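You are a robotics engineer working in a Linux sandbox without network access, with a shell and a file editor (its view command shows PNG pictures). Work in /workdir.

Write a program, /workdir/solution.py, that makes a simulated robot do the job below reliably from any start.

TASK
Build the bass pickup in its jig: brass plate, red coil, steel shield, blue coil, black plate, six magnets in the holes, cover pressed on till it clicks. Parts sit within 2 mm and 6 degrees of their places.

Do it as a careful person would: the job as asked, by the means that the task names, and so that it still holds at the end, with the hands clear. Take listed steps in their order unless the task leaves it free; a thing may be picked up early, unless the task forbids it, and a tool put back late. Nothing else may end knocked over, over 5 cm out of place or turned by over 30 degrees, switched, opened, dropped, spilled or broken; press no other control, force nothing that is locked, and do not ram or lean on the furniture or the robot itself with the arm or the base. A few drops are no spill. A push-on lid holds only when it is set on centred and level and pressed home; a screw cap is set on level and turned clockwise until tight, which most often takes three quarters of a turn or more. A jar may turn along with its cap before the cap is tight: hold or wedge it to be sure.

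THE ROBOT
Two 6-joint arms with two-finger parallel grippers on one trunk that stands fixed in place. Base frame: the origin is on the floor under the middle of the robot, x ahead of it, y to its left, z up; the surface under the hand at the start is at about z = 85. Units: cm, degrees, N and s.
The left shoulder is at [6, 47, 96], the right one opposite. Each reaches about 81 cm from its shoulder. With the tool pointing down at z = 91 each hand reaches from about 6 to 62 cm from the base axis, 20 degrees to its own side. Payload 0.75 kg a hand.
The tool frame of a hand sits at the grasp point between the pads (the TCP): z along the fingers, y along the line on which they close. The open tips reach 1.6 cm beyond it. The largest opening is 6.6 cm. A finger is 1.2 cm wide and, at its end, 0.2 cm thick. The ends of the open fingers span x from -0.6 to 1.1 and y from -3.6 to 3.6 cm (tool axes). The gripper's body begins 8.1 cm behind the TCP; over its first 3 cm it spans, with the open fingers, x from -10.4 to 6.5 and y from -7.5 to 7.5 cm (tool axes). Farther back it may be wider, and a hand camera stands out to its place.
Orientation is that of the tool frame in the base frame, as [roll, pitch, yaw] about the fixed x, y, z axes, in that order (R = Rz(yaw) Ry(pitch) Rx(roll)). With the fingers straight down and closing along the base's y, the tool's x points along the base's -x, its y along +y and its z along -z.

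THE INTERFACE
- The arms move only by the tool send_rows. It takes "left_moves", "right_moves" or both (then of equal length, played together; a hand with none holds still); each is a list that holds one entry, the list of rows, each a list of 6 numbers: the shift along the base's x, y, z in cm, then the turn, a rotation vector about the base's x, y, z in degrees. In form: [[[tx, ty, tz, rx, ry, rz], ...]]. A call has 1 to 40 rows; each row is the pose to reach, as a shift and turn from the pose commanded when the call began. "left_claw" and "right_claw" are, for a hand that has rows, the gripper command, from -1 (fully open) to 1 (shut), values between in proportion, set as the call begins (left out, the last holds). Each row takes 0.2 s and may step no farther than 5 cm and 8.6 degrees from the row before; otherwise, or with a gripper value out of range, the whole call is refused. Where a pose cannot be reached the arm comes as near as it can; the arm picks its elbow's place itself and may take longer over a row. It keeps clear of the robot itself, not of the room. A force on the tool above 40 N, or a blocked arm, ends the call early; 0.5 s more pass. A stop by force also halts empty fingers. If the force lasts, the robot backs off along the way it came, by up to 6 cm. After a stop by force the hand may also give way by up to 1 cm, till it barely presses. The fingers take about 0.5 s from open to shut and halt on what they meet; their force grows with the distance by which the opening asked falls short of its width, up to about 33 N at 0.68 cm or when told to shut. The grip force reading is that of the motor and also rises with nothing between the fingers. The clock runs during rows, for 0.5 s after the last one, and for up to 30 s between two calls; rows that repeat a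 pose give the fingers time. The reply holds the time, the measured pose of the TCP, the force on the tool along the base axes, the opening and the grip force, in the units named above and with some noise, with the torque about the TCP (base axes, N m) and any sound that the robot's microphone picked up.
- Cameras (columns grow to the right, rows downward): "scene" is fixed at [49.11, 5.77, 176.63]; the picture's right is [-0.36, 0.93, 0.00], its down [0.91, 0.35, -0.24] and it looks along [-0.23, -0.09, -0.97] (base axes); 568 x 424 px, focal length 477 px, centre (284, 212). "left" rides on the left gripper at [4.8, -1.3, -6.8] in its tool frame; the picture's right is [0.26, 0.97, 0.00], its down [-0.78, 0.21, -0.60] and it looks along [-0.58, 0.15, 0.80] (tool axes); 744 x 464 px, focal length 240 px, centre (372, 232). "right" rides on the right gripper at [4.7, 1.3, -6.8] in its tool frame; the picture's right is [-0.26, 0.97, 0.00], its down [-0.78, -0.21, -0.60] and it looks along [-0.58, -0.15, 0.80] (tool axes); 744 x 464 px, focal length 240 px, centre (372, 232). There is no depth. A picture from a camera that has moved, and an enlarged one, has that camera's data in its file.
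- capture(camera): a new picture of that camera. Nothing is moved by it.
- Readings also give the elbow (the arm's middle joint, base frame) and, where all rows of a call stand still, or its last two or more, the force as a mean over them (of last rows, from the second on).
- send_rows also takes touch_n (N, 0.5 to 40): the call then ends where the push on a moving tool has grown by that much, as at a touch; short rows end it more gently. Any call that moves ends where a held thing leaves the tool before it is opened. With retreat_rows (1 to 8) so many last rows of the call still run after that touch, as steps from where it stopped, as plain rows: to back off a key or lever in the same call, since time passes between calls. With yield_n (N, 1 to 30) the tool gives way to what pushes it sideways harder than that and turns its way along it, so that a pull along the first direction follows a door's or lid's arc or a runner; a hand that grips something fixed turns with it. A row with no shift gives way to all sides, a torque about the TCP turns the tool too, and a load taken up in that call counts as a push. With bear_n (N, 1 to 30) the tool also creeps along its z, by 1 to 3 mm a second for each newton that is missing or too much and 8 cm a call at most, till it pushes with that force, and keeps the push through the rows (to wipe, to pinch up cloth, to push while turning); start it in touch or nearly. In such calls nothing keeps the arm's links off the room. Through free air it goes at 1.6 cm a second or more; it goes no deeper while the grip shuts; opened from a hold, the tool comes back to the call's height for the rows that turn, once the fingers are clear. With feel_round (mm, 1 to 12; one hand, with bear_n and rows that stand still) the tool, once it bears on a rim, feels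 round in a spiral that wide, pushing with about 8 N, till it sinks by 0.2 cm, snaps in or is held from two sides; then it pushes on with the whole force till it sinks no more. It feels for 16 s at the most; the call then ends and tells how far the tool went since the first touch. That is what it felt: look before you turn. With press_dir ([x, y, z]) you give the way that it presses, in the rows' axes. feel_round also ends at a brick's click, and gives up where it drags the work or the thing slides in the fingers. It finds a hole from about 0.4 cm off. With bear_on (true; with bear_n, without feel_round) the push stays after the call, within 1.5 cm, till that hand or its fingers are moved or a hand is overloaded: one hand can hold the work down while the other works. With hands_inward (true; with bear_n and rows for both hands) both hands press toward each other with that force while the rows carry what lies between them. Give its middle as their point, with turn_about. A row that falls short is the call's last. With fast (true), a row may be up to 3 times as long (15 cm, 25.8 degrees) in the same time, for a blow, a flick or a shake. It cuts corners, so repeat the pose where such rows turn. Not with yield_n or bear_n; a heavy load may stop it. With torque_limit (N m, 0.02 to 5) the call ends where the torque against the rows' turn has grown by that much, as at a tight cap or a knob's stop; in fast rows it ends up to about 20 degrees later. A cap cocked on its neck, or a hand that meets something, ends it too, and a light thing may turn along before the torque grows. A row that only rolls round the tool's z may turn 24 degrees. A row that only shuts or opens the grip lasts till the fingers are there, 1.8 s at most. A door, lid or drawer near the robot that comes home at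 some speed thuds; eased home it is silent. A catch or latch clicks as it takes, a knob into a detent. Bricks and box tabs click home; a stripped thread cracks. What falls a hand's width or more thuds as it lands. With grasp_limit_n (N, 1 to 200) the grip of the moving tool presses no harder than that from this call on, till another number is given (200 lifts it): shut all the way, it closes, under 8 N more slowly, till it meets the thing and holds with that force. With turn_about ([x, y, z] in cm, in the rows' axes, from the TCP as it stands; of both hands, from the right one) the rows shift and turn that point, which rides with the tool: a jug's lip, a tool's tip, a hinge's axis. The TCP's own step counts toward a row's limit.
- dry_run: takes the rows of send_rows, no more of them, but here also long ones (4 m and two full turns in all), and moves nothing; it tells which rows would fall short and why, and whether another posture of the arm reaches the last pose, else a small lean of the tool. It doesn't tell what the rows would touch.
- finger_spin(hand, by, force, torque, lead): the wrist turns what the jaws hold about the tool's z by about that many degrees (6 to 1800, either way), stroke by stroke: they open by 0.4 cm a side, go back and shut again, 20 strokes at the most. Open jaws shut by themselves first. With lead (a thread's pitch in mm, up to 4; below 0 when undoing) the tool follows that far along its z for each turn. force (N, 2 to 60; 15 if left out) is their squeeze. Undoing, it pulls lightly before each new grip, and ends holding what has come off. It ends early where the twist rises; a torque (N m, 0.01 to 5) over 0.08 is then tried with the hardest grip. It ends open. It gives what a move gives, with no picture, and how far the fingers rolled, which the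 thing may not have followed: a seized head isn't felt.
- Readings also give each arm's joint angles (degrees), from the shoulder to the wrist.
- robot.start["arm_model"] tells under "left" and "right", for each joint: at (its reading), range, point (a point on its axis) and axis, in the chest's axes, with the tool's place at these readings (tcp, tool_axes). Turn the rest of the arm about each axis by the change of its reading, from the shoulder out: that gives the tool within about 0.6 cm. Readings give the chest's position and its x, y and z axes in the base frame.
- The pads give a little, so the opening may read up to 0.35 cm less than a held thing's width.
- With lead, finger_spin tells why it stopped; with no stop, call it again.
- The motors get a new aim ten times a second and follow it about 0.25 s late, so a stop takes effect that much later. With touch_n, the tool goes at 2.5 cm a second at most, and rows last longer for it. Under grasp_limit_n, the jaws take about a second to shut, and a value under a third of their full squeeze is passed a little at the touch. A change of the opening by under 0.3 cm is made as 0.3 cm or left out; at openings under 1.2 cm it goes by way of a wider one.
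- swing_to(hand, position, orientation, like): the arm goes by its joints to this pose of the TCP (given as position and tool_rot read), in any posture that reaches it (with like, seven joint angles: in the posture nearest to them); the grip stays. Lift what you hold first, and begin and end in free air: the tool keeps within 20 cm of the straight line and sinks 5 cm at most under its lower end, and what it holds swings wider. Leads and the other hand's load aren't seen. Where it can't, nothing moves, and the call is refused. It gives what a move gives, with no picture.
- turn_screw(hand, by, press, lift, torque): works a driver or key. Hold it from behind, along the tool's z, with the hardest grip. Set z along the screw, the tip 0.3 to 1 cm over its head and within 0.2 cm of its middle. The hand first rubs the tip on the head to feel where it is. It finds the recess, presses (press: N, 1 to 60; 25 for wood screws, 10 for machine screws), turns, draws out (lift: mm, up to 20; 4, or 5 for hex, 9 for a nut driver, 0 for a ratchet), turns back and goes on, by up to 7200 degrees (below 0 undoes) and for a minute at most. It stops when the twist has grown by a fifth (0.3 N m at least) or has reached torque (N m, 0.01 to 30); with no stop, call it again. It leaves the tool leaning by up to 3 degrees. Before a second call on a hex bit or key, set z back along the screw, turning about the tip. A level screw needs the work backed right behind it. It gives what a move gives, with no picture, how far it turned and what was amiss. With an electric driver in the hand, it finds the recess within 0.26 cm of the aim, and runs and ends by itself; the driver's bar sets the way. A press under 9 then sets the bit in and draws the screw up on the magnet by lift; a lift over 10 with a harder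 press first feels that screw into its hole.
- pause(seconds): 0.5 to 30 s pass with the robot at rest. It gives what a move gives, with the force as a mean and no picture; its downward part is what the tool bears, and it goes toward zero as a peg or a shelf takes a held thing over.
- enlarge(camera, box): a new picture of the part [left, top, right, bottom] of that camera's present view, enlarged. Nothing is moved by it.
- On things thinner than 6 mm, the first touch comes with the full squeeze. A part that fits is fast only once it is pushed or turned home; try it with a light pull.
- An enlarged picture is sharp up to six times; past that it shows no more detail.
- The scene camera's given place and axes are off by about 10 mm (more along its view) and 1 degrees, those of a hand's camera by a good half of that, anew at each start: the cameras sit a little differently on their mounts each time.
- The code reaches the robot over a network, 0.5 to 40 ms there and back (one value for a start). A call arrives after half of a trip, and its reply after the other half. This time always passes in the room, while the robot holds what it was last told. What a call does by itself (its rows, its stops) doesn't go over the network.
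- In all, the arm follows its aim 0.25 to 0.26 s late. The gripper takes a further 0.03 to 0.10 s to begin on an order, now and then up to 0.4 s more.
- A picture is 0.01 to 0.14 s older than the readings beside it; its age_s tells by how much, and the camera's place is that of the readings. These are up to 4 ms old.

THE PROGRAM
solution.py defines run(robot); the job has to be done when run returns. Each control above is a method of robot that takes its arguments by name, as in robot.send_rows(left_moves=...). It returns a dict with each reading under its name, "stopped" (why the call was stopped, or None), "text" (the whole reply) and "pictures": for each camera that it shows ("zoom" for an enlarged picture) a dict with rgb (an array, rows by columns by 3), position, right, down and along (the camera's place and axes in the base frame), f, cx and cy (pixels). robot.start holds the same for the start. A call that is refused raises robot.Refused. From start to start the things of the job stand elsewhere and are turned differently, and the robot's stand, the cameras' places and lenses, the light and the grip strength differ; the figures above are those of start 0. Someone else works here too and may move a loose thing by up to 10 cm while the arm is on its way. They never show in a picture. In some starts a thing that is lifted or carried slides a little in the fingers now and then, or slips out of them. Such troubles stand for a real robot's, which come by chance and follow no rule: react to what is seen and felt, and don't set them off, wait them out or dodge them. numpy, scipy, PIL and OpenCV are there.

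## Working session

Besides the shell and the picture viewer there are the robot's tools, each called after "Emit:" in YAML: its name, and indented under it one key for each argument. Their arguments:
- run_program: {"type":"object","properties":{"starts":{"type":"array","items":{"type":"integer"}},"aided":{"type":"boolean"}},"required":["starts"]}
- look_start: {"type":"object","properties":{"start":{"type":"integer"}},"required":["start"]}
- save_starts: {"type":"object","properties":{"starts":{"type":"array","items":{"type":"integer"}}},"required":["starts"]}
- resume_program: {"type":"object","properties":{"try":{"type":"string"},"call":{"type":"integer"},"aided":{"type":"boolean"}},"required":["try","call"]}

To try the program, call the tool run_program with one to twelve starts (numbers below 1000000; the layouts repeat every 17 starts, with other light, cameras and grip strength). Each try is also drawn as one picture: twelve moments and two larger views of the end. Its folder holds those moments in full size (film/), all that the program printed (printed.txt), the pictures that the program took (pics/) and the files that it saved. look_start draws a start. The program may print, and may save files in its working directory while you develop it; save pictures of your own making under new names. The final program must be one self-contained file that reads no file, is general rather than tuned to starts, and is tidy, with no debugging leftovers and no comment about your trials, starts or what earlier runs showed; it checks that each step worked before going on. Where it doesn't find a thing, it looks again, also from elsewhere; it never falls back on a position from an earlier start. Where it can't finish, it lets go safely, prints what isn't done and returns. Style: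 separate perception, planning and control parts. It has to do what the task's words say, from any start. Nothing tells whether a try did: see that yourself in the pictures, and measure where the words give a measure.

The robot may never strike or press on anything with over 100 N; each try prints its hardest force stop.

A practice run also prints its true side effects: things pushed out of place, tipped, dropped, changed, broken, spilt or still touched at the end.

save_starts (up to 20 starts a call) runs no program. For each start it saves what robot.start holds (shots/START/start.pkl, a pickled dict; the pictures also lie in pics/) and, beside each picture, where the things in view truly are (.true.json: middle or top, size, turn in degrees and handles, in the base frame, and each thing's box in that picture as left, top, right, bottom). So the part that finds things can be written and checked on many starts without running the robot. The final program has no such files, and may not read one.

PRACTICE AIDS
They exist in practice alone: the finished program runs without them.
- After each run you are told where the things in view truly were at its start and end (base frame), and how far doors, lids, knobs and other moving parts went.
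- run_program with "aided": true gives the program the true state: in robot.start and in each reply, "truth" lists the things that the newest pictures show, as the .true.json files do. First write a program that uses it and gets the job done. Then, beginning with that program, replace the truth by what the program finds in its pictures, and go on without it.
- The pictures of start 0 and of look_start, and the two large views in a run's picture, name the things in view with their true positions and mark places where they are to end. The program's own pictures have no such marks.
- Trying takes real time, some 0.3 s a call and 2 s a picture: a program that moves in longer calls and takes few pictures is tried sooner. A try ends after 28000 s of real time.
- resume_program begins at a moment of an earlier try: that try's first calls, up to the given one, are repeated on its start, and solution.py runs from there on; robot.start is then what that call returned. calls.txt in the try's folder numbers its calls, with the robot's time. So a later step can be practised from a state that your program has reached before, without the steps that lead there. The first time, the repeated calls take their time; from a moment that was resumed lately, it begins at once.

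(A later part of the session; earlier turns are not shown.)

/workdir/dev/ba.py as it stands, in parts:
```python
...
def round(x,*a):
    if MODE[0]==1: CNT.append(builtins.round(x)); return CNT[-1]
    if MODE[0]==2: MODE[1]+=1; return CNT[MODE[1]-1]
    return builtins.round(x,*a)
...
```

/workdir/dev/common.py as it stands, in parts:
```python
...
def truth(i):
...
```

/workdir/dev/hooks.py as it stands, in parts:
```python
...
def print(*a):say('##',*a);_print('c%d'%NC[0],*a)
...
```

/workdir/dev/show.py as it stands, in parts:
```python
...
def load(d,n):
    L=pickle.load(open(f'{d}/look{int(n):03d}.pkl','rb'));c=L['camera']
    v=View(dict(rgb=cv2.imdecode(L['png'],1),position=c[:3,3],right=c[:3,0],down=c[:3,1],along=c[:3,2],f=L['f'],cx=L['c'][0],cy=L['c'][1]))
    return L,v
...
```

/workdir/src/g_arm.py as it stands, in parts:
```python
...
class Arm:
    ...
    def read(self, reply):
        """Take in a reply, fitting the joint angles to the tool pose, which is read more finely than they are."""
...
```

```bash
cd /workdir && cat src/g_arm.py dev/hooks.py dev/tr.py dev/show.py dev/replay.py dev/common.py
```

```text
# ======================================================================================
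# Control, part 1: one arm with soft, sticking joints and readings that are somewhat off.
# ======================================================================================

JOINTS = [0, 1, 3, 4, 5, 6]
# How far a joint's aim has to lead it before it slides, toward lower and toward higher angles.
PLAY = np.array([[-0.15, -1.45, -0.33, -0.1, -0.13, -0.18], [0.15, 0.9, 0.33, 0.1, 0.13, 0.18]])
# The torques read at the shoulder and the elbow at the two ends of their play.
SLIDING_TORQUE = {1: (4.9, -1.9), 2: (2.3, -1.4)}
FULL_OPENING = 6.6


class Kinematics:
    def __init__(self, model, chest):
        self.zero = np.array(model['at'])[JOINTS]
        self.range = np.array(model['range'])[JOINTS]
        self.points = apply(chest, model['point'])[JOINTS]
        axes = np.array(model['axis'])[JOINTS] @ chest[:3, :3].T
        self.axes = axes / np.linalg.norm(axes, axis=1)[:, None]
        self.home = chest @ pose(model['tcp'], Rotation.from_matrix(np.array(model['tool_axes']).T).as_matrix())
        self.shoulder = self.points[1]

    def forward(self, joints):
        """The tool's pose, and its shift and turn for one degree of each joint."""
        frame, axes, points = np.eye(4), [], []
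        for axis, point, angle in zip(self.axes, self.points, joints - self.zero):
            axes.append(frame[:3, :3] @ axis)
            points.append(apply(frame, point))
            rotation = turn(axis * angle)
            frame = frame @ pose(point - rotation @ point, rotation)
        frame = frame @ self.home
        return frame, np.c_[np.radians(np.cross(axes, frame[:3, 3] - np.array(points))), axes].T

    def solve(self, goal, joints):
        """The joint angles near the given ones that bring the tool to the goal, or None."""
        joints = np.array(joints, float)
        for _ in range(60):
            frame, jacobian = self.forward(joints)
            error = difference(goal, frame)
            if norm(error) < 1e-3:
                return joints if np.all((joints > self.range[:, 0]) & (joints < self.range[:, 1])) else None
            step = np.linalg.solve(jacobian.T @ jacobian + 1e-6 * np.eye(6), jacobian.T @ error)
            joints += step / max(1, np.abs(step).max() / 15)
        return None


class Calibration:
    """Kalman filter for how the true tool pose differs from the one that is read.

    Its state holds an offset for each joint, a fixed shift, and a shift and turn that hold only nearby.
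    """

    NEARBY = np.array([0.12, 0.12, 0.1, 0.5, 0.5, 0.4])

    def __init__(self, kinematics):
        self.kinematics = kinematics
        self.state = np.zeros(15)
        self.covariance = spread(np.r_[1.5, 0.6, 0.8, 3.0, 3.0, 3.0, 2.2, 2.2, 0.6, self.NEARBY])

    def tool(self, joints):
        frame, jacobian = self.kinematics.forward(joints + self.state[:6])
        return moved(frame, self.state[9:] + np.r_[self.state[6:9], 0, 0, 0]), jacobian

    def joints(self, tool, near):
        goal = moved(tool, -self.state[9:] - np.r_[self.state[6:9], 0, 0, 0])
        joints = self.kinematics.solve(goal, near + self.state[:6])
        return None if joints is None else joints - self.state[:6]

    def travelled(self, joint_change):
        keep = np.r_[np.ones(9), np.full(6, np.exp(-norm(joint_change) / 60))]
        self.state *= keep
        self.covariance = self.covariance * np.outer(keep, keep)
        self.covariance[9:, 9:] += spread(self.NEARBY) * (1 - keep[-1] ** 2)

    def unsettle(self):
        self.covariance[9:, 9:] += spread(2 * self.NEARBY)

    def camera(self, joints, mount):
        """The pose expected of a camera on the tool, its covariance, and its change with the state."""
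        tool, jacobian = self.tool(joints)
        camera = tool @ mount
        lever = np.eye(6)
        lever[:3, 3:] = np.radians(np.cross(np.eye(3), camera[:3, 3] - tool[:3, 3])).T
        slopes = lever @ np.c_[jacobian, np.eye(6)[:, :3], np.eye(6)]
        return camera, slopes @ self.covariance @ slopes.T + spread(np.repeat([0.01, 0.05], 3)), slopes

    def learn(self, joints, mount, result):
        camera, covariance, slopes = self.camera(joints, mount)
        gain = self.covariance @ slopes.T @ np.linalg.inv(covariance)
        for _ in range(2):
            self.state += gain @ difference(result.camera, camera)
            camera = self.tool(joints)[0] @ mount
        self.covariance -= gain @ (covariance - result.covariance) @ gain.T


class Arm:
    """Moves the true tool, making up for the play of the joints."""

    def __init__(self, robot, side):
        self.robot, self.side = robot, side
        chest = pose(robot.start['chest position'], np.array(robot.start['chest axes']).T)
        self.kinematics = Kinematics(robot.start['arm_model'][side], chest)
        self.calibration = Calibration(self.kinematics)
        self.read(robot.start)
        self.lead = np.zeros(6)  # where each joint's aim lies within its play
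        self.strain = 0.0        # how much of the latest descent failed to come about

    @property
    def aim(self):
        return self.joints + self.lead

    @property
    def tool(self):
        return self.calibration.tool(self.joints)[0]

    @property
    def shoulder(self):
        return self.kinematics.shoulder + self.calibration.state[6:9]

    @property
    def blocked(self):
        return self.strain > 0.5

    def reading(self, name):
        return self.reply[f'{self.side}_{name}']

    def read(self, reply):
        """Take in a reply, fitting the joint angles to the tool pose, which is read more finely than they are."""
        self.reply = reply
        self.opening = self.reading('opening')
        joints = np.array(self.reading('joint angles'))[JOINTS]
        rotation = Rotation.from_euler('xyz', self.reading('tool_rot'), degrees=True).as_matrix()
        frame, jacobian = self.kinematics.forward(joints)
        weights = np.repeat([8.0, 1.0], 3)
        weighted = weights[:, None] * jacobian
        error = weights * difference(pose(self.reading('position'), rotation), frame)
        self.joints = joints + np.linalg.solve(weighted.T @ weighted + 0.3 * np.eye(6), weighted.T @ error)

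    def feel_lead(self):
        """Where the motors' torques plainly tell of another lead than the one reckoned, believe them."""
        frame, jacobian = self.kinematics.forward(self.joints)
        force = np.array(self.reading('force'))
        moment = self.reading('torque') + np.cross(frame[:3, :3] @ WRIST / 100, force)
        torques = jacobian.T @ np.r_[np.degrees(force) / 100, moment]
        for joint, ends in SLIDING_TORQUE.items():
            felt = np.interp(-torques[joint], -np.array(ends), PLAY[:, joint])
            if abs(felt - self.lead[joint]) > 0.2 + 0.12 * np.ptp(PLAY[:, joint]):
                self.lead[joint] = felt

    def send(self, aims, opening=None, **options):
        """Run through the aims, given as joint angles."""
        before, pushed, origin = self.joints, aims[-1] - self.aim, self.kinematics.forward(self.aim)[0]
        rows = [difference(self.kinematics.forward(aim)[0], origin).tolist() for aim in aims]
        options[f'{self.side}_moves'] = [rows]
        if opening is not None:
            options[f'{self.side}_claw'] = float(np.clip(1 - 2 * opening / FULL_OPENING, -1, 1))
        try:
            self.read(self.robot.send_rows(**options))
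        except self.robot.Refused as refusal:
            raise Trouble(f'a move was refused: {refusal}') from refusal
        slid = self.joints - before
        self.calibration.travelled(slid)
        self.lead = np.clip(self.lead + pushed - slid * ((np.abs(slid) < 0.1) | (slid * pushed < 0)), *PLAY)
        self.feel_lead()
        self.strain = 0.0
        if self.reply['stopped'] and 'bear_n' not in options:
            raise Trouble(f"the {self.side} hand was stopped: {self.reply['stopped']}")

    def nudge(self, steps, **options):
        """Shift and turn the commanded pose by each of the steps, whatever the arm makes of it."""
        commanded = self.kinematics.forward(self.aim)[0]
        self.send([self.solve(moved(commanded, step), self.aim) for step in steps], **options)

    def solve(self, goal, near):
        joints = self.kinematics.solve(goal, near)
        if joints is None:
            raise Trouble(f'the {self.side} hand cannot get there')
        return joints

    def grip(self, opening, rows=3, **options):
        self.send([self.aim] * rows, opening, **options)

    def drawn_in(self, frame):
        """The tool pose, brought nearer to the shoulder if it would strain the arm more than it is now."""
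        inward = self.shoulder - apply(frame, WRIST)
        limit = max(STRAINED, norm(self.shoulder - apply(self.tool, WRIST)))
        return moved(frame, max(0.0, 1 - limit / norm(inward)) * inward * [1, 1, 0])

    def path(self, goals, pace):
        """Joint angles along straight lines through the goals."""
        path, start = [self.joints], self.tool
        for goal in goals:
            change = difference(goal, start)
            count = int(np.ceil(max(norm(change[:3]) / pace, norm(change[3:]) / 6.5, 1e-6)))
            for share in np.arange(1, count + 1) / count:
                joints = self.calibration.joints(self.drawn_in(moved(start, change * share)), path[-1])
                if joints is None:
                    raise Trouble(f'the {self.side} hand cannot get there')
                path.append(joints)
            start = goal
        return path

    def move(self, *goals, opening=None, pace=3.0):
        """Go through the goals, arriving within a millimetre or two once the arm's sag there is known."""
        path, aims, lead = self.path(goals, pace), [], self.lead
        for here, there in zip(path, path[1:]):
            change = there - here
            wanted = np.where(np.abs(change) > 0.04, np.where(change > 0, PLAY[1], PLAY[0]), lead)
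            if abs(wanted[1] - lead[1]) > 0.5:
                aims.append(here + np.r_[lead[0], wanted[1], lead[2:]])
            lead = wanted
            aims.append(there + lead)
        aims.append(aims[-1])
        for first in range(0, len(aims), 40):
            self.send(aims[first:first + 40], opening)
        self.lead = lead
        self.feel_lead()

    def slide(self, point, goal, pace=0.5):
        """Bring a point of the tool to the goal by shifts alone, which the arm follows more finely than turns."""
        joints, aim, lead, aims = self.joints, self.aim, self.lead, []
        start = apply(self.tool, point)
        count = int(np.ceil(norm(goal - start) / pace + 1e-6))
        for share in np.arange(1, count + 1) / count:
            tool, jacobian = self.calibration.tool(joints)
            response = jacobian[:3] + np.radians(np.cross(jacobian[3:].T, tool[:3, :3] @ point)).T
            wanted = start + share * (goal - start) - apply(tool, point)
            commanded, jacobian = self.kinematics.forward(aim)
            per_shift = np.linalg.inv(jacobian)[:, :3]
            shift = wanted.copy()
            for _ in range(80):
                strained = lead + per_shift @ shift
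                shift += 0.4 * (wanted - response @ (strained - np.clip(strained, *PLAY)))
            after = self.solve(moved(commanded, shift), aim)
            strained = lead + after - aim
            aim, lead = after, np.clip(strained, *PLAY)
            joints = joints + strained - lead
            aims.append(aim)
        strain, drop = self.strain, start[2] - goal[2]
        self.send(aims + [aim])
        sunk = start[2] - apply(self.tool, point)[2]
        if drop > -0.5 and (sunk < 0.6 * drop or drop < 0.1):
            self.strain = max(0.0, strain + drop - sunk)


# ---- dev hooks ----
import pickle,os,time,re
np.set_printoptions(precision=2,suppress=True,linewidth=220)
LOG=[];NL=[0];TRUTH=[None];NC=[0];OUT=open('trace.txt','w');SUM=[]
def say(*a):OUT.write(' '.join(str(x) for x in a)+'\n');OUT.flush()
_print=print
def print(*a):say('##',*a);_print('c%d'%NC[0],*a)
_look=Eye.look
def look(self,things,focus=(),**k):
    pre=dict(loose=[t.loose for t in things],things=[(t.name,t.frame,t.doubt) for t in things],focus=[things.index(f) for f in focus if f in things],held=self.held and (self.held.name,self.held.frame,self.held.doubt),state=self.arm.calibration.state.copy(),cov=self.arm.calibration.covariance.copy(),mount=self.mount,side=self.arm.side,opening=self.arm.opening)
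    was=self.arm.tool
    ok=_look(self,things,focus,**k);NL[0]+=1
    a=self.arm
    s='  L%d c%d %s ok=%d d=%s'%(NL[0],NC[0],a.side[0],ok,difference(a.tool,was))
    s+=' '+' '.join('%s:%d/%d'%(t.name[:3],t.seen,100*t.support) for t in things if t.seen>100 and(t.support<.6 or t.name=='jig' or t.name=='black plate' and not t.loose) or t in focus)
    if self.held:s+=' held %d/%d %s'%(self.held.seen,100*self.held.support,difference(self.held.frame,pre['held'][1]))
    for t in focus:
        if t in things:s+=' moved %s'%difference(t.frame,pre['things'][things.index(t)][1])
    say(s)
    v=self.view
    pre.update(q=a.joints,n=NL[0],png=cv2.imencode('.png',v.rgb)[1],camera=v.camera,f=v.focal,c=v.centre,post=[(t.name,t.frame) for t in things],sup=[(t.seen,t.support) for t in things],postheld=self.held and self.held.frame,tool=a.tool,truth=TRUTH[0])
    pickle.dump(pre,open('look%03d.pkl'%NL[0],'wb'))
    return ok
Eye.look=look
_lc=Eye.look_closer
def lc(self,thing,*a):
    f=thing.frame;_lc(self,thing,*a);say('  closer',thing.name,'%d/%d'%(thing.seen,100*thing.support),difference(thing.frame,f))
Eye.look_closer=lc
_send=Arm.send
def send(self,aims,opening=None,**o):
    b=(self.aim.copy(),self.joints.copy(),self.lead.copy())
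    try:_send(self,aims,opening,**o)
    finally:
        LOG.append(dict(side=self.side,before=b,aims=np.array(aims),q=self.joints,lead=self.lead,f=self.reading('force'),m=self.reading('torque'),t=self.reply['time'],text=self.reply['text'],c=NC[0]))
        x='|'.join(l for l in self.reply['text'].split('\n') if not l.startswith(('left_','right_','chest','time','left joints allow','right joints allow')))
        x=re.sub(r'stops so far: \d+, the hardest at \d+ N\|?','',x)
        if x or o:say('  !! c%d'%NC[0],o.get('bear_n',''),self.reply['stopped'],x)
        if opening==0:say('  shut: opening %.2f force %.1f'%(self.opening,self.reading('grasp_force')))
Arm.send=send
def _steer(name):
    f=getattr(Hand,name)
    def g(self,local,goal,*a,**k):
        n=len(LOG);f(self,local,goal,*a,**k);say('  '+name,*a[:1],'n=%d'%(len(LOG)-n),difference(goal,self.arm.tool@local),'B'*int(self.arm.blocked))
    setattr(Hand,name,g)
_steer('settle');_steer('sink')
def _wrap(C,name,res=False):
    f=getattr(C,name)
    def g(self,*a,**k):
        if not res:say('==',name,*[x.name if isinstance(x,Thing) else '%s tilt %.0f'%(x.side,180-lean_of(x.hold)) if isinstance(x,Grip) else '' for x in a],'c%d t=%d'%(NC[0],LOG[-1]['t']))
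        r=f(self,*a,**k)
        if res:say('=>',name,r,difference(a[0].frame,a[1]) if name=='inspect' else '')
        if name=='take':SUM.append(' '+a[0].name[:3]+':')
        if name=='enter':SUM.append('x' if r.max()>=.25 else 'o')
        if name=='wiggle':SUM.append('w')
        if name=='inspect' and not r:SUM.append('!')
        return r
    setattr(C,name,g)
for n in('take','insert','press','wiggle','put_back'):_wrap(Hand,n)
_wrap(Job,'survey');_wrap(Hand,'enter',True);_wrap(Job,'inspect',True)
_con=Stock.conclude
def con(self,sights):
    say('  unproven',self.unproven,'views',len(sights));_con(self,sights)
    say('  stock',' '.join('%s%s'%(t.name[:3],t.frame[:3,3].round(1)) for t in self.named.values()),[round(brightness(sights,self.named[n]),2) for n in GREYS if n in self.named])
Stock.conclude=con
class Proxy:
    def __init__(s,r):s.r=r;s.start=r.start;s.Refused=r.Refused
    def __getattr__(s,n):
        def f(**k):
            o=getattr(s.r,n)(**k);NC[0]+=1
            if n=='capture':
                TRUTH[0]=o.get('truth')
                if NC[0]<3:say(list(o))
            return o
        return f
_run=run
def run(robot):
    try:_run(Proxy(robot))
    finally:pickle.dump(LOG,open('log.pkl','wb'));_print(''.join(SUM))
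# tr.py rundir pattern k [lines]: trace from the k-th line matching the pattern
import sys,re
L=open(sys.argv[1]+'/trace.txt').read().split('\n');i=[n for n,l in enumerate(L) if re.search(sys.argv[2],l)][int(sys.argv[3])]
for l in L[i:i+int((sys.argv+[25])[4])]:print(re.sub(r' +',' ',l).replace('-0. ','0 ').replace('0. ','0 ').replace('0.]','0]').replace('0.','.')[:170])
# usage: show.py rundir n n n ... [crop=x0,y0,x1,y1] [s=scale] [raw]
exec(open('dev/common.py').read());exec(src('a','b','c','d','e'))
def load(d,n):
    L=pickle.load(open(f'{d}/look{int(n):03d}.pkl','rb'));c=L['camera']
    v=View(dict(rgb=cv2.imdecode(L['png'],1),position=c[:3,3],right=c[:3,0],down=c[:3,1],along=c[:3,2],f=L['f'],cx=L['c'][0],cy=L['c'][1]))
    return L,v
if __name__=='__main__' and len(sys.argv)>2:
    d=sys.argv[1];ims=[];opt=dict(a.split('=') for a in sys.argv[2:] if '=' in a);s=int(opt.get('s',1))
    x0,y0,x1,y1=map(int,opt.get('crop','0,0,744,464').split(','))
    for n in [a for a in sys.argv[2:] if a.isdigit()]:
        L,v=load(d,n);cam=L['tool']@L['mount']
        for h in finger_hulls(L['opening']):v.blank(h,L['mount'])
        W=[Thing(a,f) for a,f in L['post']]
        if 'raw' in sys.argv: im=cv2.resize(v.rgb,None,fx=s,fy=s,interpolation=cv2.INTER_CUBIC)
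        else:
            if L['held']:
                h=Thing(L['held'][0],L['tool']@L['postheld']);ih=draw(v,cam,[h],s=s)
                for c in block_corners(h):v.blank(c,cam)
            im=draw(v,cam,W,s=s)
            if L['held']:m=np.any(ih!=draw(v,cam,[],s=s),axis=2);im[m]=ih[m]
        im=np.ascontiguousarray(im[y0*s:y1*s,x0*s:x1*s]);cv2.putText(im,n,(4,16),0,.6,(255,255,0),2);ims.append(im)
    save(ims,'dev/a.png',int(opt.get('cols',2)))
# replay.py rundir first last [carry]: rerun Eye.look on saved looks
import sys;_a=sys.argv;sys.argv=_a[:1]
exec(open('dev/show.py').read());exec(src('f','g'));sys.argv=_a
np.set_printoptions(precision=2,suppress=True,linewidth=220)
class Rb:pass
rb=Rb();rb.start=pickle.load(open('shots/0/start.pkl','rb'))
arms={s:Arm(rb,s) for s in('left','right')};eyes={s:Eye(rb,arms[s]) for s in arms}
def replay(d,n,things=None,fresh=True):
    L,v=load(d,n);a=arms[L['side']];e=eyes[L['side']]
    if fresh:a.calibration.state=L['state'].copy();a.calibration.covariance=L['cov'].copy()
    else:a.calibration.travelled(L['q']-a.joints)
    a.joints=L['q'];a.opening=L['opening'];e.mount=L['mount']
    e.held=L['held'] and Thing(*L['held'])
    if things is None:
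        things=[Thing(*t) for t in L['things']]
        for t,l in zip(things,L.get('loose',[True]*99)):t.loose=l
    def cap():e.view=v;return v
    e.capture=cap;was=[t.frame for t in things];t0=time.time()
    ok=e.look(things,[things[i] for i in L['focus']])
    print(n,ok,'%.1fs'%(time.time()-t0),' '.join('%s:%d/%d'%(t.name[:3],t.seen,100*t.support)+(str(difference(t.frame,w)[[0,1,5]]) if norm(difference(t.frame,w)[:3])>.3 else '') for t,w in zip(things,was) if t.seen>60))
    return things,e
if __name__=='__main__' and len(sys.argv)>3:
    things=None;done=set()
    for n in range(int(sys.argv[2]),int(sys.argv[3])+1):
        s=load(sys.argv[1],n)[0]['side'];c='carry' in sys.argv
        things,e=replay(sys.argv[1],n,things if c else None,not c or s not in done);done.add(s)
import sys,pickle,json,time,glob
def src(*names):
    return '\n'.join(open(f).read() for n in names for f in sorted(glob.glob('/workdir/src/%s*.py'%n)))
def draw(view,camera,things,blockers=(),s=2,gamma=1):
    im=cv2.resize((255*(view.rgb/255.)**gamma).astype(np.uint8),None,fx=s,fy=s,interpolation=cv2.INTER_CUBIC)
    for t in things:
        e=visible_edges(view,camera,t,list(things)+list(blockers))
        if not len(e[0]): continue
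        pts,off,w,_=measure(view,camera,t.frame,e,2)
        for p,o,ww in zip(view.project(pts,camera),off,w/e[2]):
            c=(0,255,0) if abs(o)<1 and ww>.3 else (255,0,255)
            cv2.circle(im,(int((p[0]*s-.5)*16),int((p[1]*s-.5)*16)),12,c,-1,cv2.LINE_AA,4)
    return im
def save(ims,fn,cols=2):
    h=max(i.shape[0] for i in ims);w=max(i.shape[1] for i in ims)
    ims=[np.pad(i,((0,h-i.shape[0]),(0,w-i.shape[1]),(0,0))) for i in ims]
    ims+= [0*ims[0]]*(-len(ims)%cols)
    cv2.imwrite(fn,np.vstack([np.hstack(ims[k:k+cols]) for k in range(0,len(ims),cols)])[:,:,::-1])
def truth(i):
    T={}
    for c in ['scene','left','right']:
        for t in json.load(open(f'/workdir/shots/{i}/pics/000_{c}.true.json'))['things']: T[(t['name'],tuple(t['centre']))]=t
    out=[]
    for t in T.values():
        n={'pole magnet':'magnet','pickup cover':'cover','pickup parts rack':'parts rack'}.get(t['name'],t['name'])
        if n in SHAPES: out.append(Thing(n,flat_pose([t['centre'][0],t['centre'][1],t['foot_top_z'][0]],t['yaw'])))
    return out
def truth_of(lst):
    out=[]
    for t in lst:
        n={'pole magnet':'magnet','pickup cover':'cover','pickup parts rack':'parts rack'}.get(t['name'],t['name'])
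        if n in SHAPES: out.append(Thing(n,flat_pose([t['centre'][0],t['centre'][1],t['foot_top_z'][0]],t['yaw'])))
    return out
def compare(things,T):
    "similarity fit of estimate to truth"
    P=[(t,min((u for u in T if u.name==t.name or {u.name,t.name}=={'black plate','steel shield'}),key=lambda u:norm(u.frame[:2,3]-t.frame[:2,3]))) for t in things if t.name!='magnet' and any(u.name==t.name for u in T)]
    P=[(t,u) for t,u in P if norm(u.frame[:2,3]-t.frame[:2,3])<5.5]
    a=np.array([complex(*t.frame[:2,3]) for t,u in P]);b=np.array([complex(*u.frame[:2,3]) for t,u in P])
    k=np.vdot(b-b.mean(),a-a.mean())/np.vdot(b-b.mean(),b-b.mean());r=a-a.mean()-k*(b-b.mean())
    return 'scale %.3f yaw %.1f shift (%.1f %.1f) res '%(abs(k),np.angle(k,deg=True),(a-b).mean().real,(a-b).mean().imag)+' '.join('%s(%.2f %.2f)'%(t.name[:3],x.real,x.imag) for (t,u),x in zip(P,r))
```

```bash
cd /workdir && python dev/tr.py runs/018_start41 '== take' 0 60; ls runs/018_start41 | head -20
```

```text
== take brass plate left tilt 0 c31 t=74
 L9 c33 l ok=1 d=[ .01 .16 -.31 .35 -.43 .09] bra:717/36 bla:352/36 ste:167/33 moved [0 0 0 0 0 0]
 closer brass plate 686/83 [ .23 .38 -.36 1.09 -.8 -.08]
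 settle .25 n=1 [-.06 -.11 .08 .28 -.05 .43] 
 L10 c36 l ok=1 d=[ .02 .17 -.08 -.07 0 .05] bra:972/84 bla:427/38 moved [ 0 .05 .02 .22 .12 -.12]
 settle .15 n=1 [ .03 -.02 .08 .51 .04 .37] 
 sink n=0 [ .03 -.02 -.02 .51 .04 .37] 
 sink n=2 [ 0 -.11 .09 .46 -.04 .27] 
 shut: opening 3.35 force 33.2
== insert c41 t=91
 L11 c43 l ok=1 d=[-.07 .22 .12 -1.51 .23 .17] jig:398/65 bla:610/40 held 986/73 [ .02 .13 -.03 -.47 .49 .69]
 settle .25 n=1 [-.02 -.04 .03 -.31 .28 -.05] 
 settle .15 n=1 [ .03 -.03 .05 -.33 .29 -.03] 
 L12 c46 l ok=1 d=[-.03 -.03 -.01 .15 .3 -.1 ] jig:641/74 bla:682/40 held 978/68 [0 .01 -.01 .03 -.06 -.01]
 settle .03 n=2 [ .01 -.01 0 -.44 -.02 .14] 
 sink n=6 [-.08 .09 -.12 .4 .58 .08] B
 L13 c55 l ok=1 d=[-.04 .02 .02 .05 .05 -.02] jig:624/77 bla:700/39 held 973/70 [ .01 -.01 -.12 1.18 -2.03 -.3 ]
== wiggle c55 t=109
 sink n=2 [-.02 .05 -.25 3.03 -.13 -.21] B
 L14 c59 l ok=1 d=[ 0 .01 .01 0 .17 .04] jig:640/76 bla:700/42 held 986/73 [-.02 .02 .01 .18 .28 .03]
=> enter [ .57 -.07] 
 L15 c61 l ok=1 d=[ 0 -.01 -.04 -.16 -.14 .05] jig:683/72 bla:675/42 held 979/74 [ .02 -.01 -.01 -.03 -.29 -.05]
 settle .25 n=1 [ .05 -.04 .29 -.08 -.6 -.17] 
 settle .15 n=2 [ 0 -.01 .03 .11 -.07 -.14] 
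 L16 c65 l ok=1 d=[-.01 .01 0 .01 .04 0 ] jig:639/75 bla:680/41 held 975/73 [0 0 -.01 0 -.07 -.02]
 settle .03 n=1 [ .02 .01 -.02 .53 .1 -.12] 
 sink n=4 [-.03 .08 -.24 1.31 .53 .02] B
 L17 c71 l ok=1 d=[-.01 .05 0 .02 .23 -.06] jig:635/76 bla:700/38 held 1007/70 [-.01 -.01 -.05 .11 -1.1 .12]
== wiggle c71 t=131
 sink n=2 [-.03 .07 -.31 2.98 .41 .3 ] B
 L18 c75 l ok=1 d=[0 0 .01 -.03 .09 .01] jig:627/77 bla:700/42 held 990/72 [-.01 0 .01 .16 .27 .02]
=> enter [ .62 -.01] 
 L19 c77 l ok=1 d=[ 0 -.01 -.02 -.14 -.29 .01] jig:656/74 bla:670/43 held 1006/70 [ .01 -.01 0 .01 -.15 -.01]
 settle .25 n=1 [ .02 -.06 .23 .05 .05 .1 ] 
 settle .15 n=1 [ .04 -.08 .02 -.3 -.15 .17] 
 L20 c80 l ok=1 d=[ .01 -.01 0 -.02 .06 .03] jig:658/73 bla:677/41 held 1001/68 [0 0 0 .04 -.06 -.01]
 settle .03 n=4 [ .01 -.01 -.01 -.07 -.13 .06] 
 sink n=3 [-.1 .02 -.24 .79 .41 .09] B
 L21 c88 l ok=1 d=[-.04 .1 .04 -.05 .23 -.07] jig:712/70 bla:695/39 held 995/67 [-.01 .02 -.01 .21 -1.76 -.07]
== wiggle c88 t=154
 sink n=2 [-.08 -.05 -.31 3.16 .62 .14] B
 L22 c92 l ok=1 d=[ .01 -.01 .01 .01 .1 -.03] jig:672/71 bla:690/41 held 1005/68 [-.01 0 0 .03 .17 .02]
=> enter [ .66 -.02] 
 L23 c94 l ok=1 d=[ .02 .01 -.01 -.13 -.3 .06] jig:658/71 bla:650/43 held 1002/74 [ 0 0 0 0 .08 0 ]
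 settle .25 n=2 [-.04 .09 .28 .17 -.18 .09] 
 settle .15 n=1 [-.06 .13 -.11 .41 -.01 .11] 
 L24 c98 l ok=1 d=[ 0 -.04 0 .03 .09 -.03] jig:636/76 bla:680/42 held 1012/69 [ 0 0 0 0 .07 -.01]
 settle .03 n=4 [ .02 .02 .04 .01 0 .06] 
 sink n=3 [-.04 .08 -.23 .66 .32 .29] B
 L25 c106 l ok=1 d=[-.04 -.01 .03 -.01 .21 0 ] jig:651/75 bla:695/41 held 1004/70 [0 .01 -.03 -.14 -1.67 -.02]
== wiggle c106 t=178
 sink n=2 [-.04 .12 -.31 3.2 .78 .26] B
 L26 c110 l ok=1 d=[ .01 0 .01 .02 .2 -.05] jig:637/76 bla:695/42 held 1005/66 [-.01 0 0 .03 .13 .04]
=> enter [ .67 -.03] 
 L27 c112 l ok=1 d=[ .04 -.01 -.02 -.13 -.04 .09] jig:666/71 bla:647/36 held 1005/67 [ 0 0 .01 0 .1 .01]
 settle .25 n=0 [ .15 0 -.03 .67 -.48 -.04] 
 settle .15 n=1 [-.02 .07 -.07 1.45 -.05 -.06] 
 L28 c114 l ok=1 d=[-.02 .03 -.01 -.04 -.21 -.07] jig:647/74 bla:670/41 held 1001/67 [0 0 0 .03 .04 .01]
 settle .03 n=7 [ .05 -.01 .05 .96 -.07 .14] 
 sink n=3 [-.04 .08 -.26 2.03 .46 .32] B
calls.txt
film
film.png
log.pkl
look001.pkl
look002.pkl
look003.pkl
look004.pkl
look005.pkl
look006.pkl
look007.pkl
look008.pkl
look009.pkl
look010.pkl
look011.pkl
look012.pkl
look013.pkl
look014.pkl
look015.pkl
look016.pkl
```

```bash
cd /workdir && head -24 runs/018_start41/trace.txt | cut -c1-260; python dev/show.py runs/018_start41 9 10 12 14 cols=2
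```

```text
['stopped', 'text', 'taken', 'pictures']
== survey c12 t=11
  L1 c15 l ok=1 d=[-1.34 -0.11  0.12  1.36 -0.53 -3.18] jig:766/94
  L2 c17 l ok=1 d=[ 0.02 -0.01 -0.02  0.11  0.13 -0.09] jig:544/95 cov:210/38
  L3 c20 r ok=1 d=[-1.18 -0.44  0.32  1.61 -1.45  3.96] jig:831/78
  L4 c22 r ok=1 d=[-0.37  0.07 -0.18 -0.39 -0.09  0.2 ] jig:594/87 mag:587/46 mag:107/58
  L5 c24 r ok=1 d=[-0.44 -0.51 -0.1  -2.07 -1.07  0.16] bla:530/52
  L6 c26 r ok=1 d=[ 0.07 -0.    0.08 -0.34 -0.83 -0.03] jig:650/91
  L7 c28 r ok=1 d=[-0.35 -0.23  0.14 -0.02  0.19  0.07] red:587/56 bla:355/39
  L8 c31 l ok=1 d=[ 0.19 -0.37 -0.03  1.82 -0.21 -0.61] cov:481/16 bra:224/24
  unproven [] views 8
  stock jig[27.9  7.7 85. ] mag[ 27.6 -13.3  85. ] cov[41.3 29.7 86.3] blu[41.3 23.1 86.3] red[43.   3.2 85. ] bra[41.3 16.2 86.3] bla[43.8  9.5 85. ] ste[41.9 -3.3 86.3] [np.float64(0.47), np.float64(1.8)]
== take brass plate left tilt 0 c31 t=74
  L9 c33 l ok=1 d=[ 0.01  0.16 -0.31  0.35 -0.43  0.09] bra:717/36 bla:352/36 ste:167/33 moved [0. 0. 0. 0. 0. 0.]
  closer brass plate 686/83 [ 0.23  0.38 -0.36  1.09 -0.8  -0.08]
  settle 0.25 n=1 [-0.06 -0.11  0.08  0.28 -0.05  0.43] 
  L10 c36 l ok=1 d=[ 0.02  0.17 -0.08 -0.07 -0.    0.05] bra:972/84 bla:427/38 moved [ 0.    0.05  0.02  0.22  0.12 -0.12]
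  settle 0.15 n=1 [ 0.03 -0.02  0.08  0.51  0.04  0.37] 
  sink n=0 [ 0.03 -0.02 -0.02  0.51  0.04  0.37] 
  sink n=2 [ 0.   -0.11  0.09  0.46 -0.04  0.27] 
  shut: opening 3.35 force 33.2
== insert   c41 t=91
  L11 c43 l ok=1 d=[-0.07  0.22  0.12 -1.51  0.23  0.17] jig:398/65 bla:610/40 held 986/73 [ 0.02  0.13 -0.03 -0.47  0.49  0.69]
  settle 0.25 n=1 [-0.02 -0.04  0.03 -0.31  0.28 -0.05] 
```

View /workdir/dev/a.png

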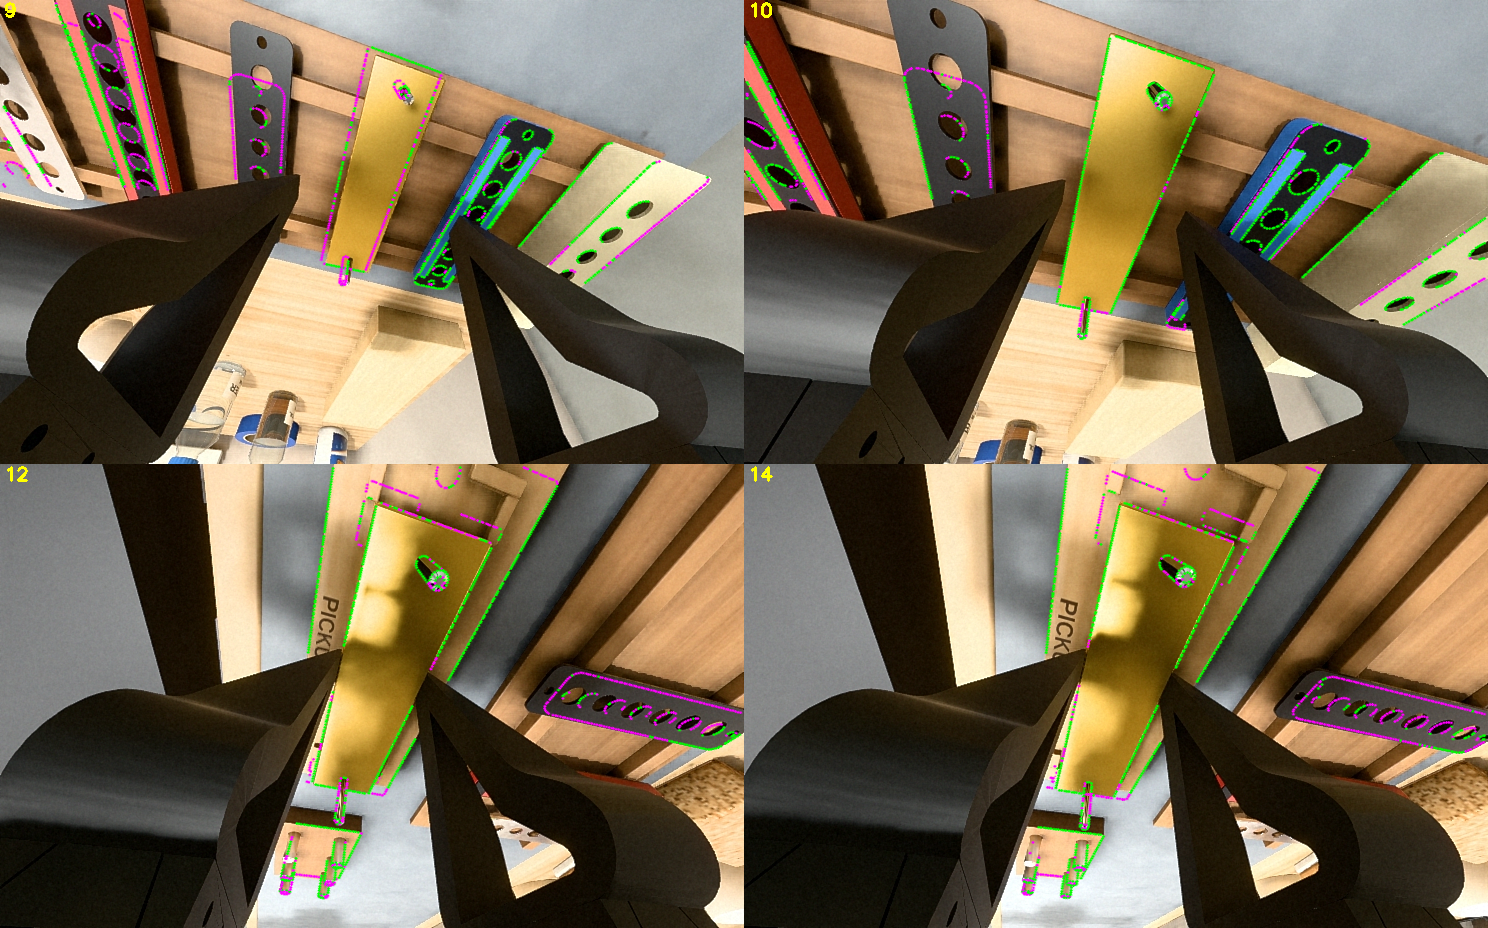

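```bash
cd /workdir && python dev/show.py runs/018_start41 1 2 3 4 5 6 7 8 cols=2; python - <<'E'
exec(open('dev/show.py').read())
np.set_printoptions(precision=2,suppress=True,linewidth=220)
for n in (1,2,3,4,5,6,8,9):
    L,v=load('runs/018_start41',n)
    print(n,' '.join('%s%s%s'%(t[0][:3],t[1][:3,3].round(1),'%d/%d'%(s[0],100*s[1])) for t,s in zip(L['post'],L['sup']) if t[0]!='magnet'))
L,v=load('runs/018_start41',1)
print([(t[0][:3],t[1][:3,3].round(1)) for t in L['things'] if t[0]!='magnet'])
print([(t.name[:3],t.frame[:3,3].round(1)) for t in truth(41%17) if t.name!='magnet'])
E
```

```text
1 jig[28.1  8.9 85. ]766/94 mag[ 27.7 -12.   85. ]225/97 cov[41.9 31.1 85. ]128/63 blu[41.2 23.2 86.3]522/92 red[41.6  4.2 85. ]85/40 bra[41.4 16.8 86.3]279/69 bla[42.7 10.  85. ]335/73 ste[41.9 -2.3 86.3]65/98
2 jig[28.1  8.9 85. ]544/95 mag[ 27.7 -12.   85. ]0/0 cov[41.9 31.1 85. ]210/38 blu[41.2 23.2 86.3]570/91 red[42.5  3.2 85. ]387/65 bra[41.4 16.7 86.3]336/70 bla[42.9 10.  85. ]437/62 ste[41.9 -2.2 86.3]207/97
3 jig[28.   8.8 85. ]831/78 mag[ 27.4 -11.9  85. ]395/84 cov[41.9 31.1 85. ]0/0 blu[41.3 23.1 86.3]255/86 red[42.5  3.5 85. ]547/87 bra[41.4 16.7 86.3]43/14 bla[42.5 10.  85. ]167/99 ste[41.2 -2.5 86.3]252/78
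4 jig[27.9  8.3 85. ]594/87 mag[ 27.4 -11.9  85. ]587/46 cov[41.9 31.1 85. ]0/0 blu[41.3 23.1 86.3]615/73 red[42.5  3.5 85. ]720/75 bra[41.3 16.3 86.3]389/66 bla[42.2 10.2 85. ]85/75 ste[41.2 -2.6 86.3]322/75
5 jig[27.9  8.3 85. ]0/0 mag[ 27.6 -13.3  85. ]252/96 cov[41.9 31.1 85. ]0/0 blu[41.3 23.1 86.3]0/0 red[42.5  3.5 85. ]810/73 bra[41.1 15.5 86.3]458/75 bla[42.2 10.1 85. ]530/52 ste[41.8 -3.5 86.3]267/96
6 jig[28.   7.7 85. ]650/91 mag[ 27.6 -13.3  85. ]250/87 cov[41.9 31.1 85. ]0/0 blu[41.3 23.1 86.3]0/0 red[43.1  3.1 85. ]150/83 bra[41.1 15.5 86.3]0/0 bla[42.2 10.1 85. ]0/0 ste[41.8 -3.5 86.3]210/91
8 jig[27.9  7.7 85. ]0/0 mag[ 27.6 -13.3  85. ]0/0 cov[41.9 31.1 85. ]481/16 blu[41.3 23.1 86.3]860/87 red[43.   3.2 85. ]1205/70 bra[41.3 16.2 86.3]224/24 bla[43.8  9.5 85. ]362/80 ste[41.9 -3.3 86.3]0/0
9 jig[27.9  7.7 85. ]0/0 mag[ 27.6 -13.3  85. ]0/0 cov[41.2 29.8 86.3]492/62 blu[41.3 23.  86.3]1132/79 red[43.   3.2 85. ]1397/60 bra[41.3 16.2 86.3]717/36 bla[43.8  9.5 85. ]352/36 ste[41.9 -3.3 86.3]167/33
[('jig', array([28.1,  8.9, 85. ])), ('mag', array([ 27.6, -11.9,  85. ])), ('cov', array([40.9, 30.2, 85. ])), ('blu', array([41.2, 23. , 86.3])), ('red', array([41.6,  4.2, 85. ])), ('bra', array([41.4, 16.6, 86.3])), ('bla', array([41.5, 10.4, 85. ])), ('ste', array([41.8, -2.3, 86.3]))]
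[('bra', array([42.8, 16.9, 86.3])), ('red', array([43.2,  4.1, 86.3])), ('ste', array([43.5, -2.1, 86.3])), ('blu', array([42.6, 23.3, 86.3])), ('bla', array([43. , 10.3, 86.3])), ('cov', array([42.4, 29.9, 86.3])), ('mag', array([ 29.4, -12. ,  85. ]))]
```

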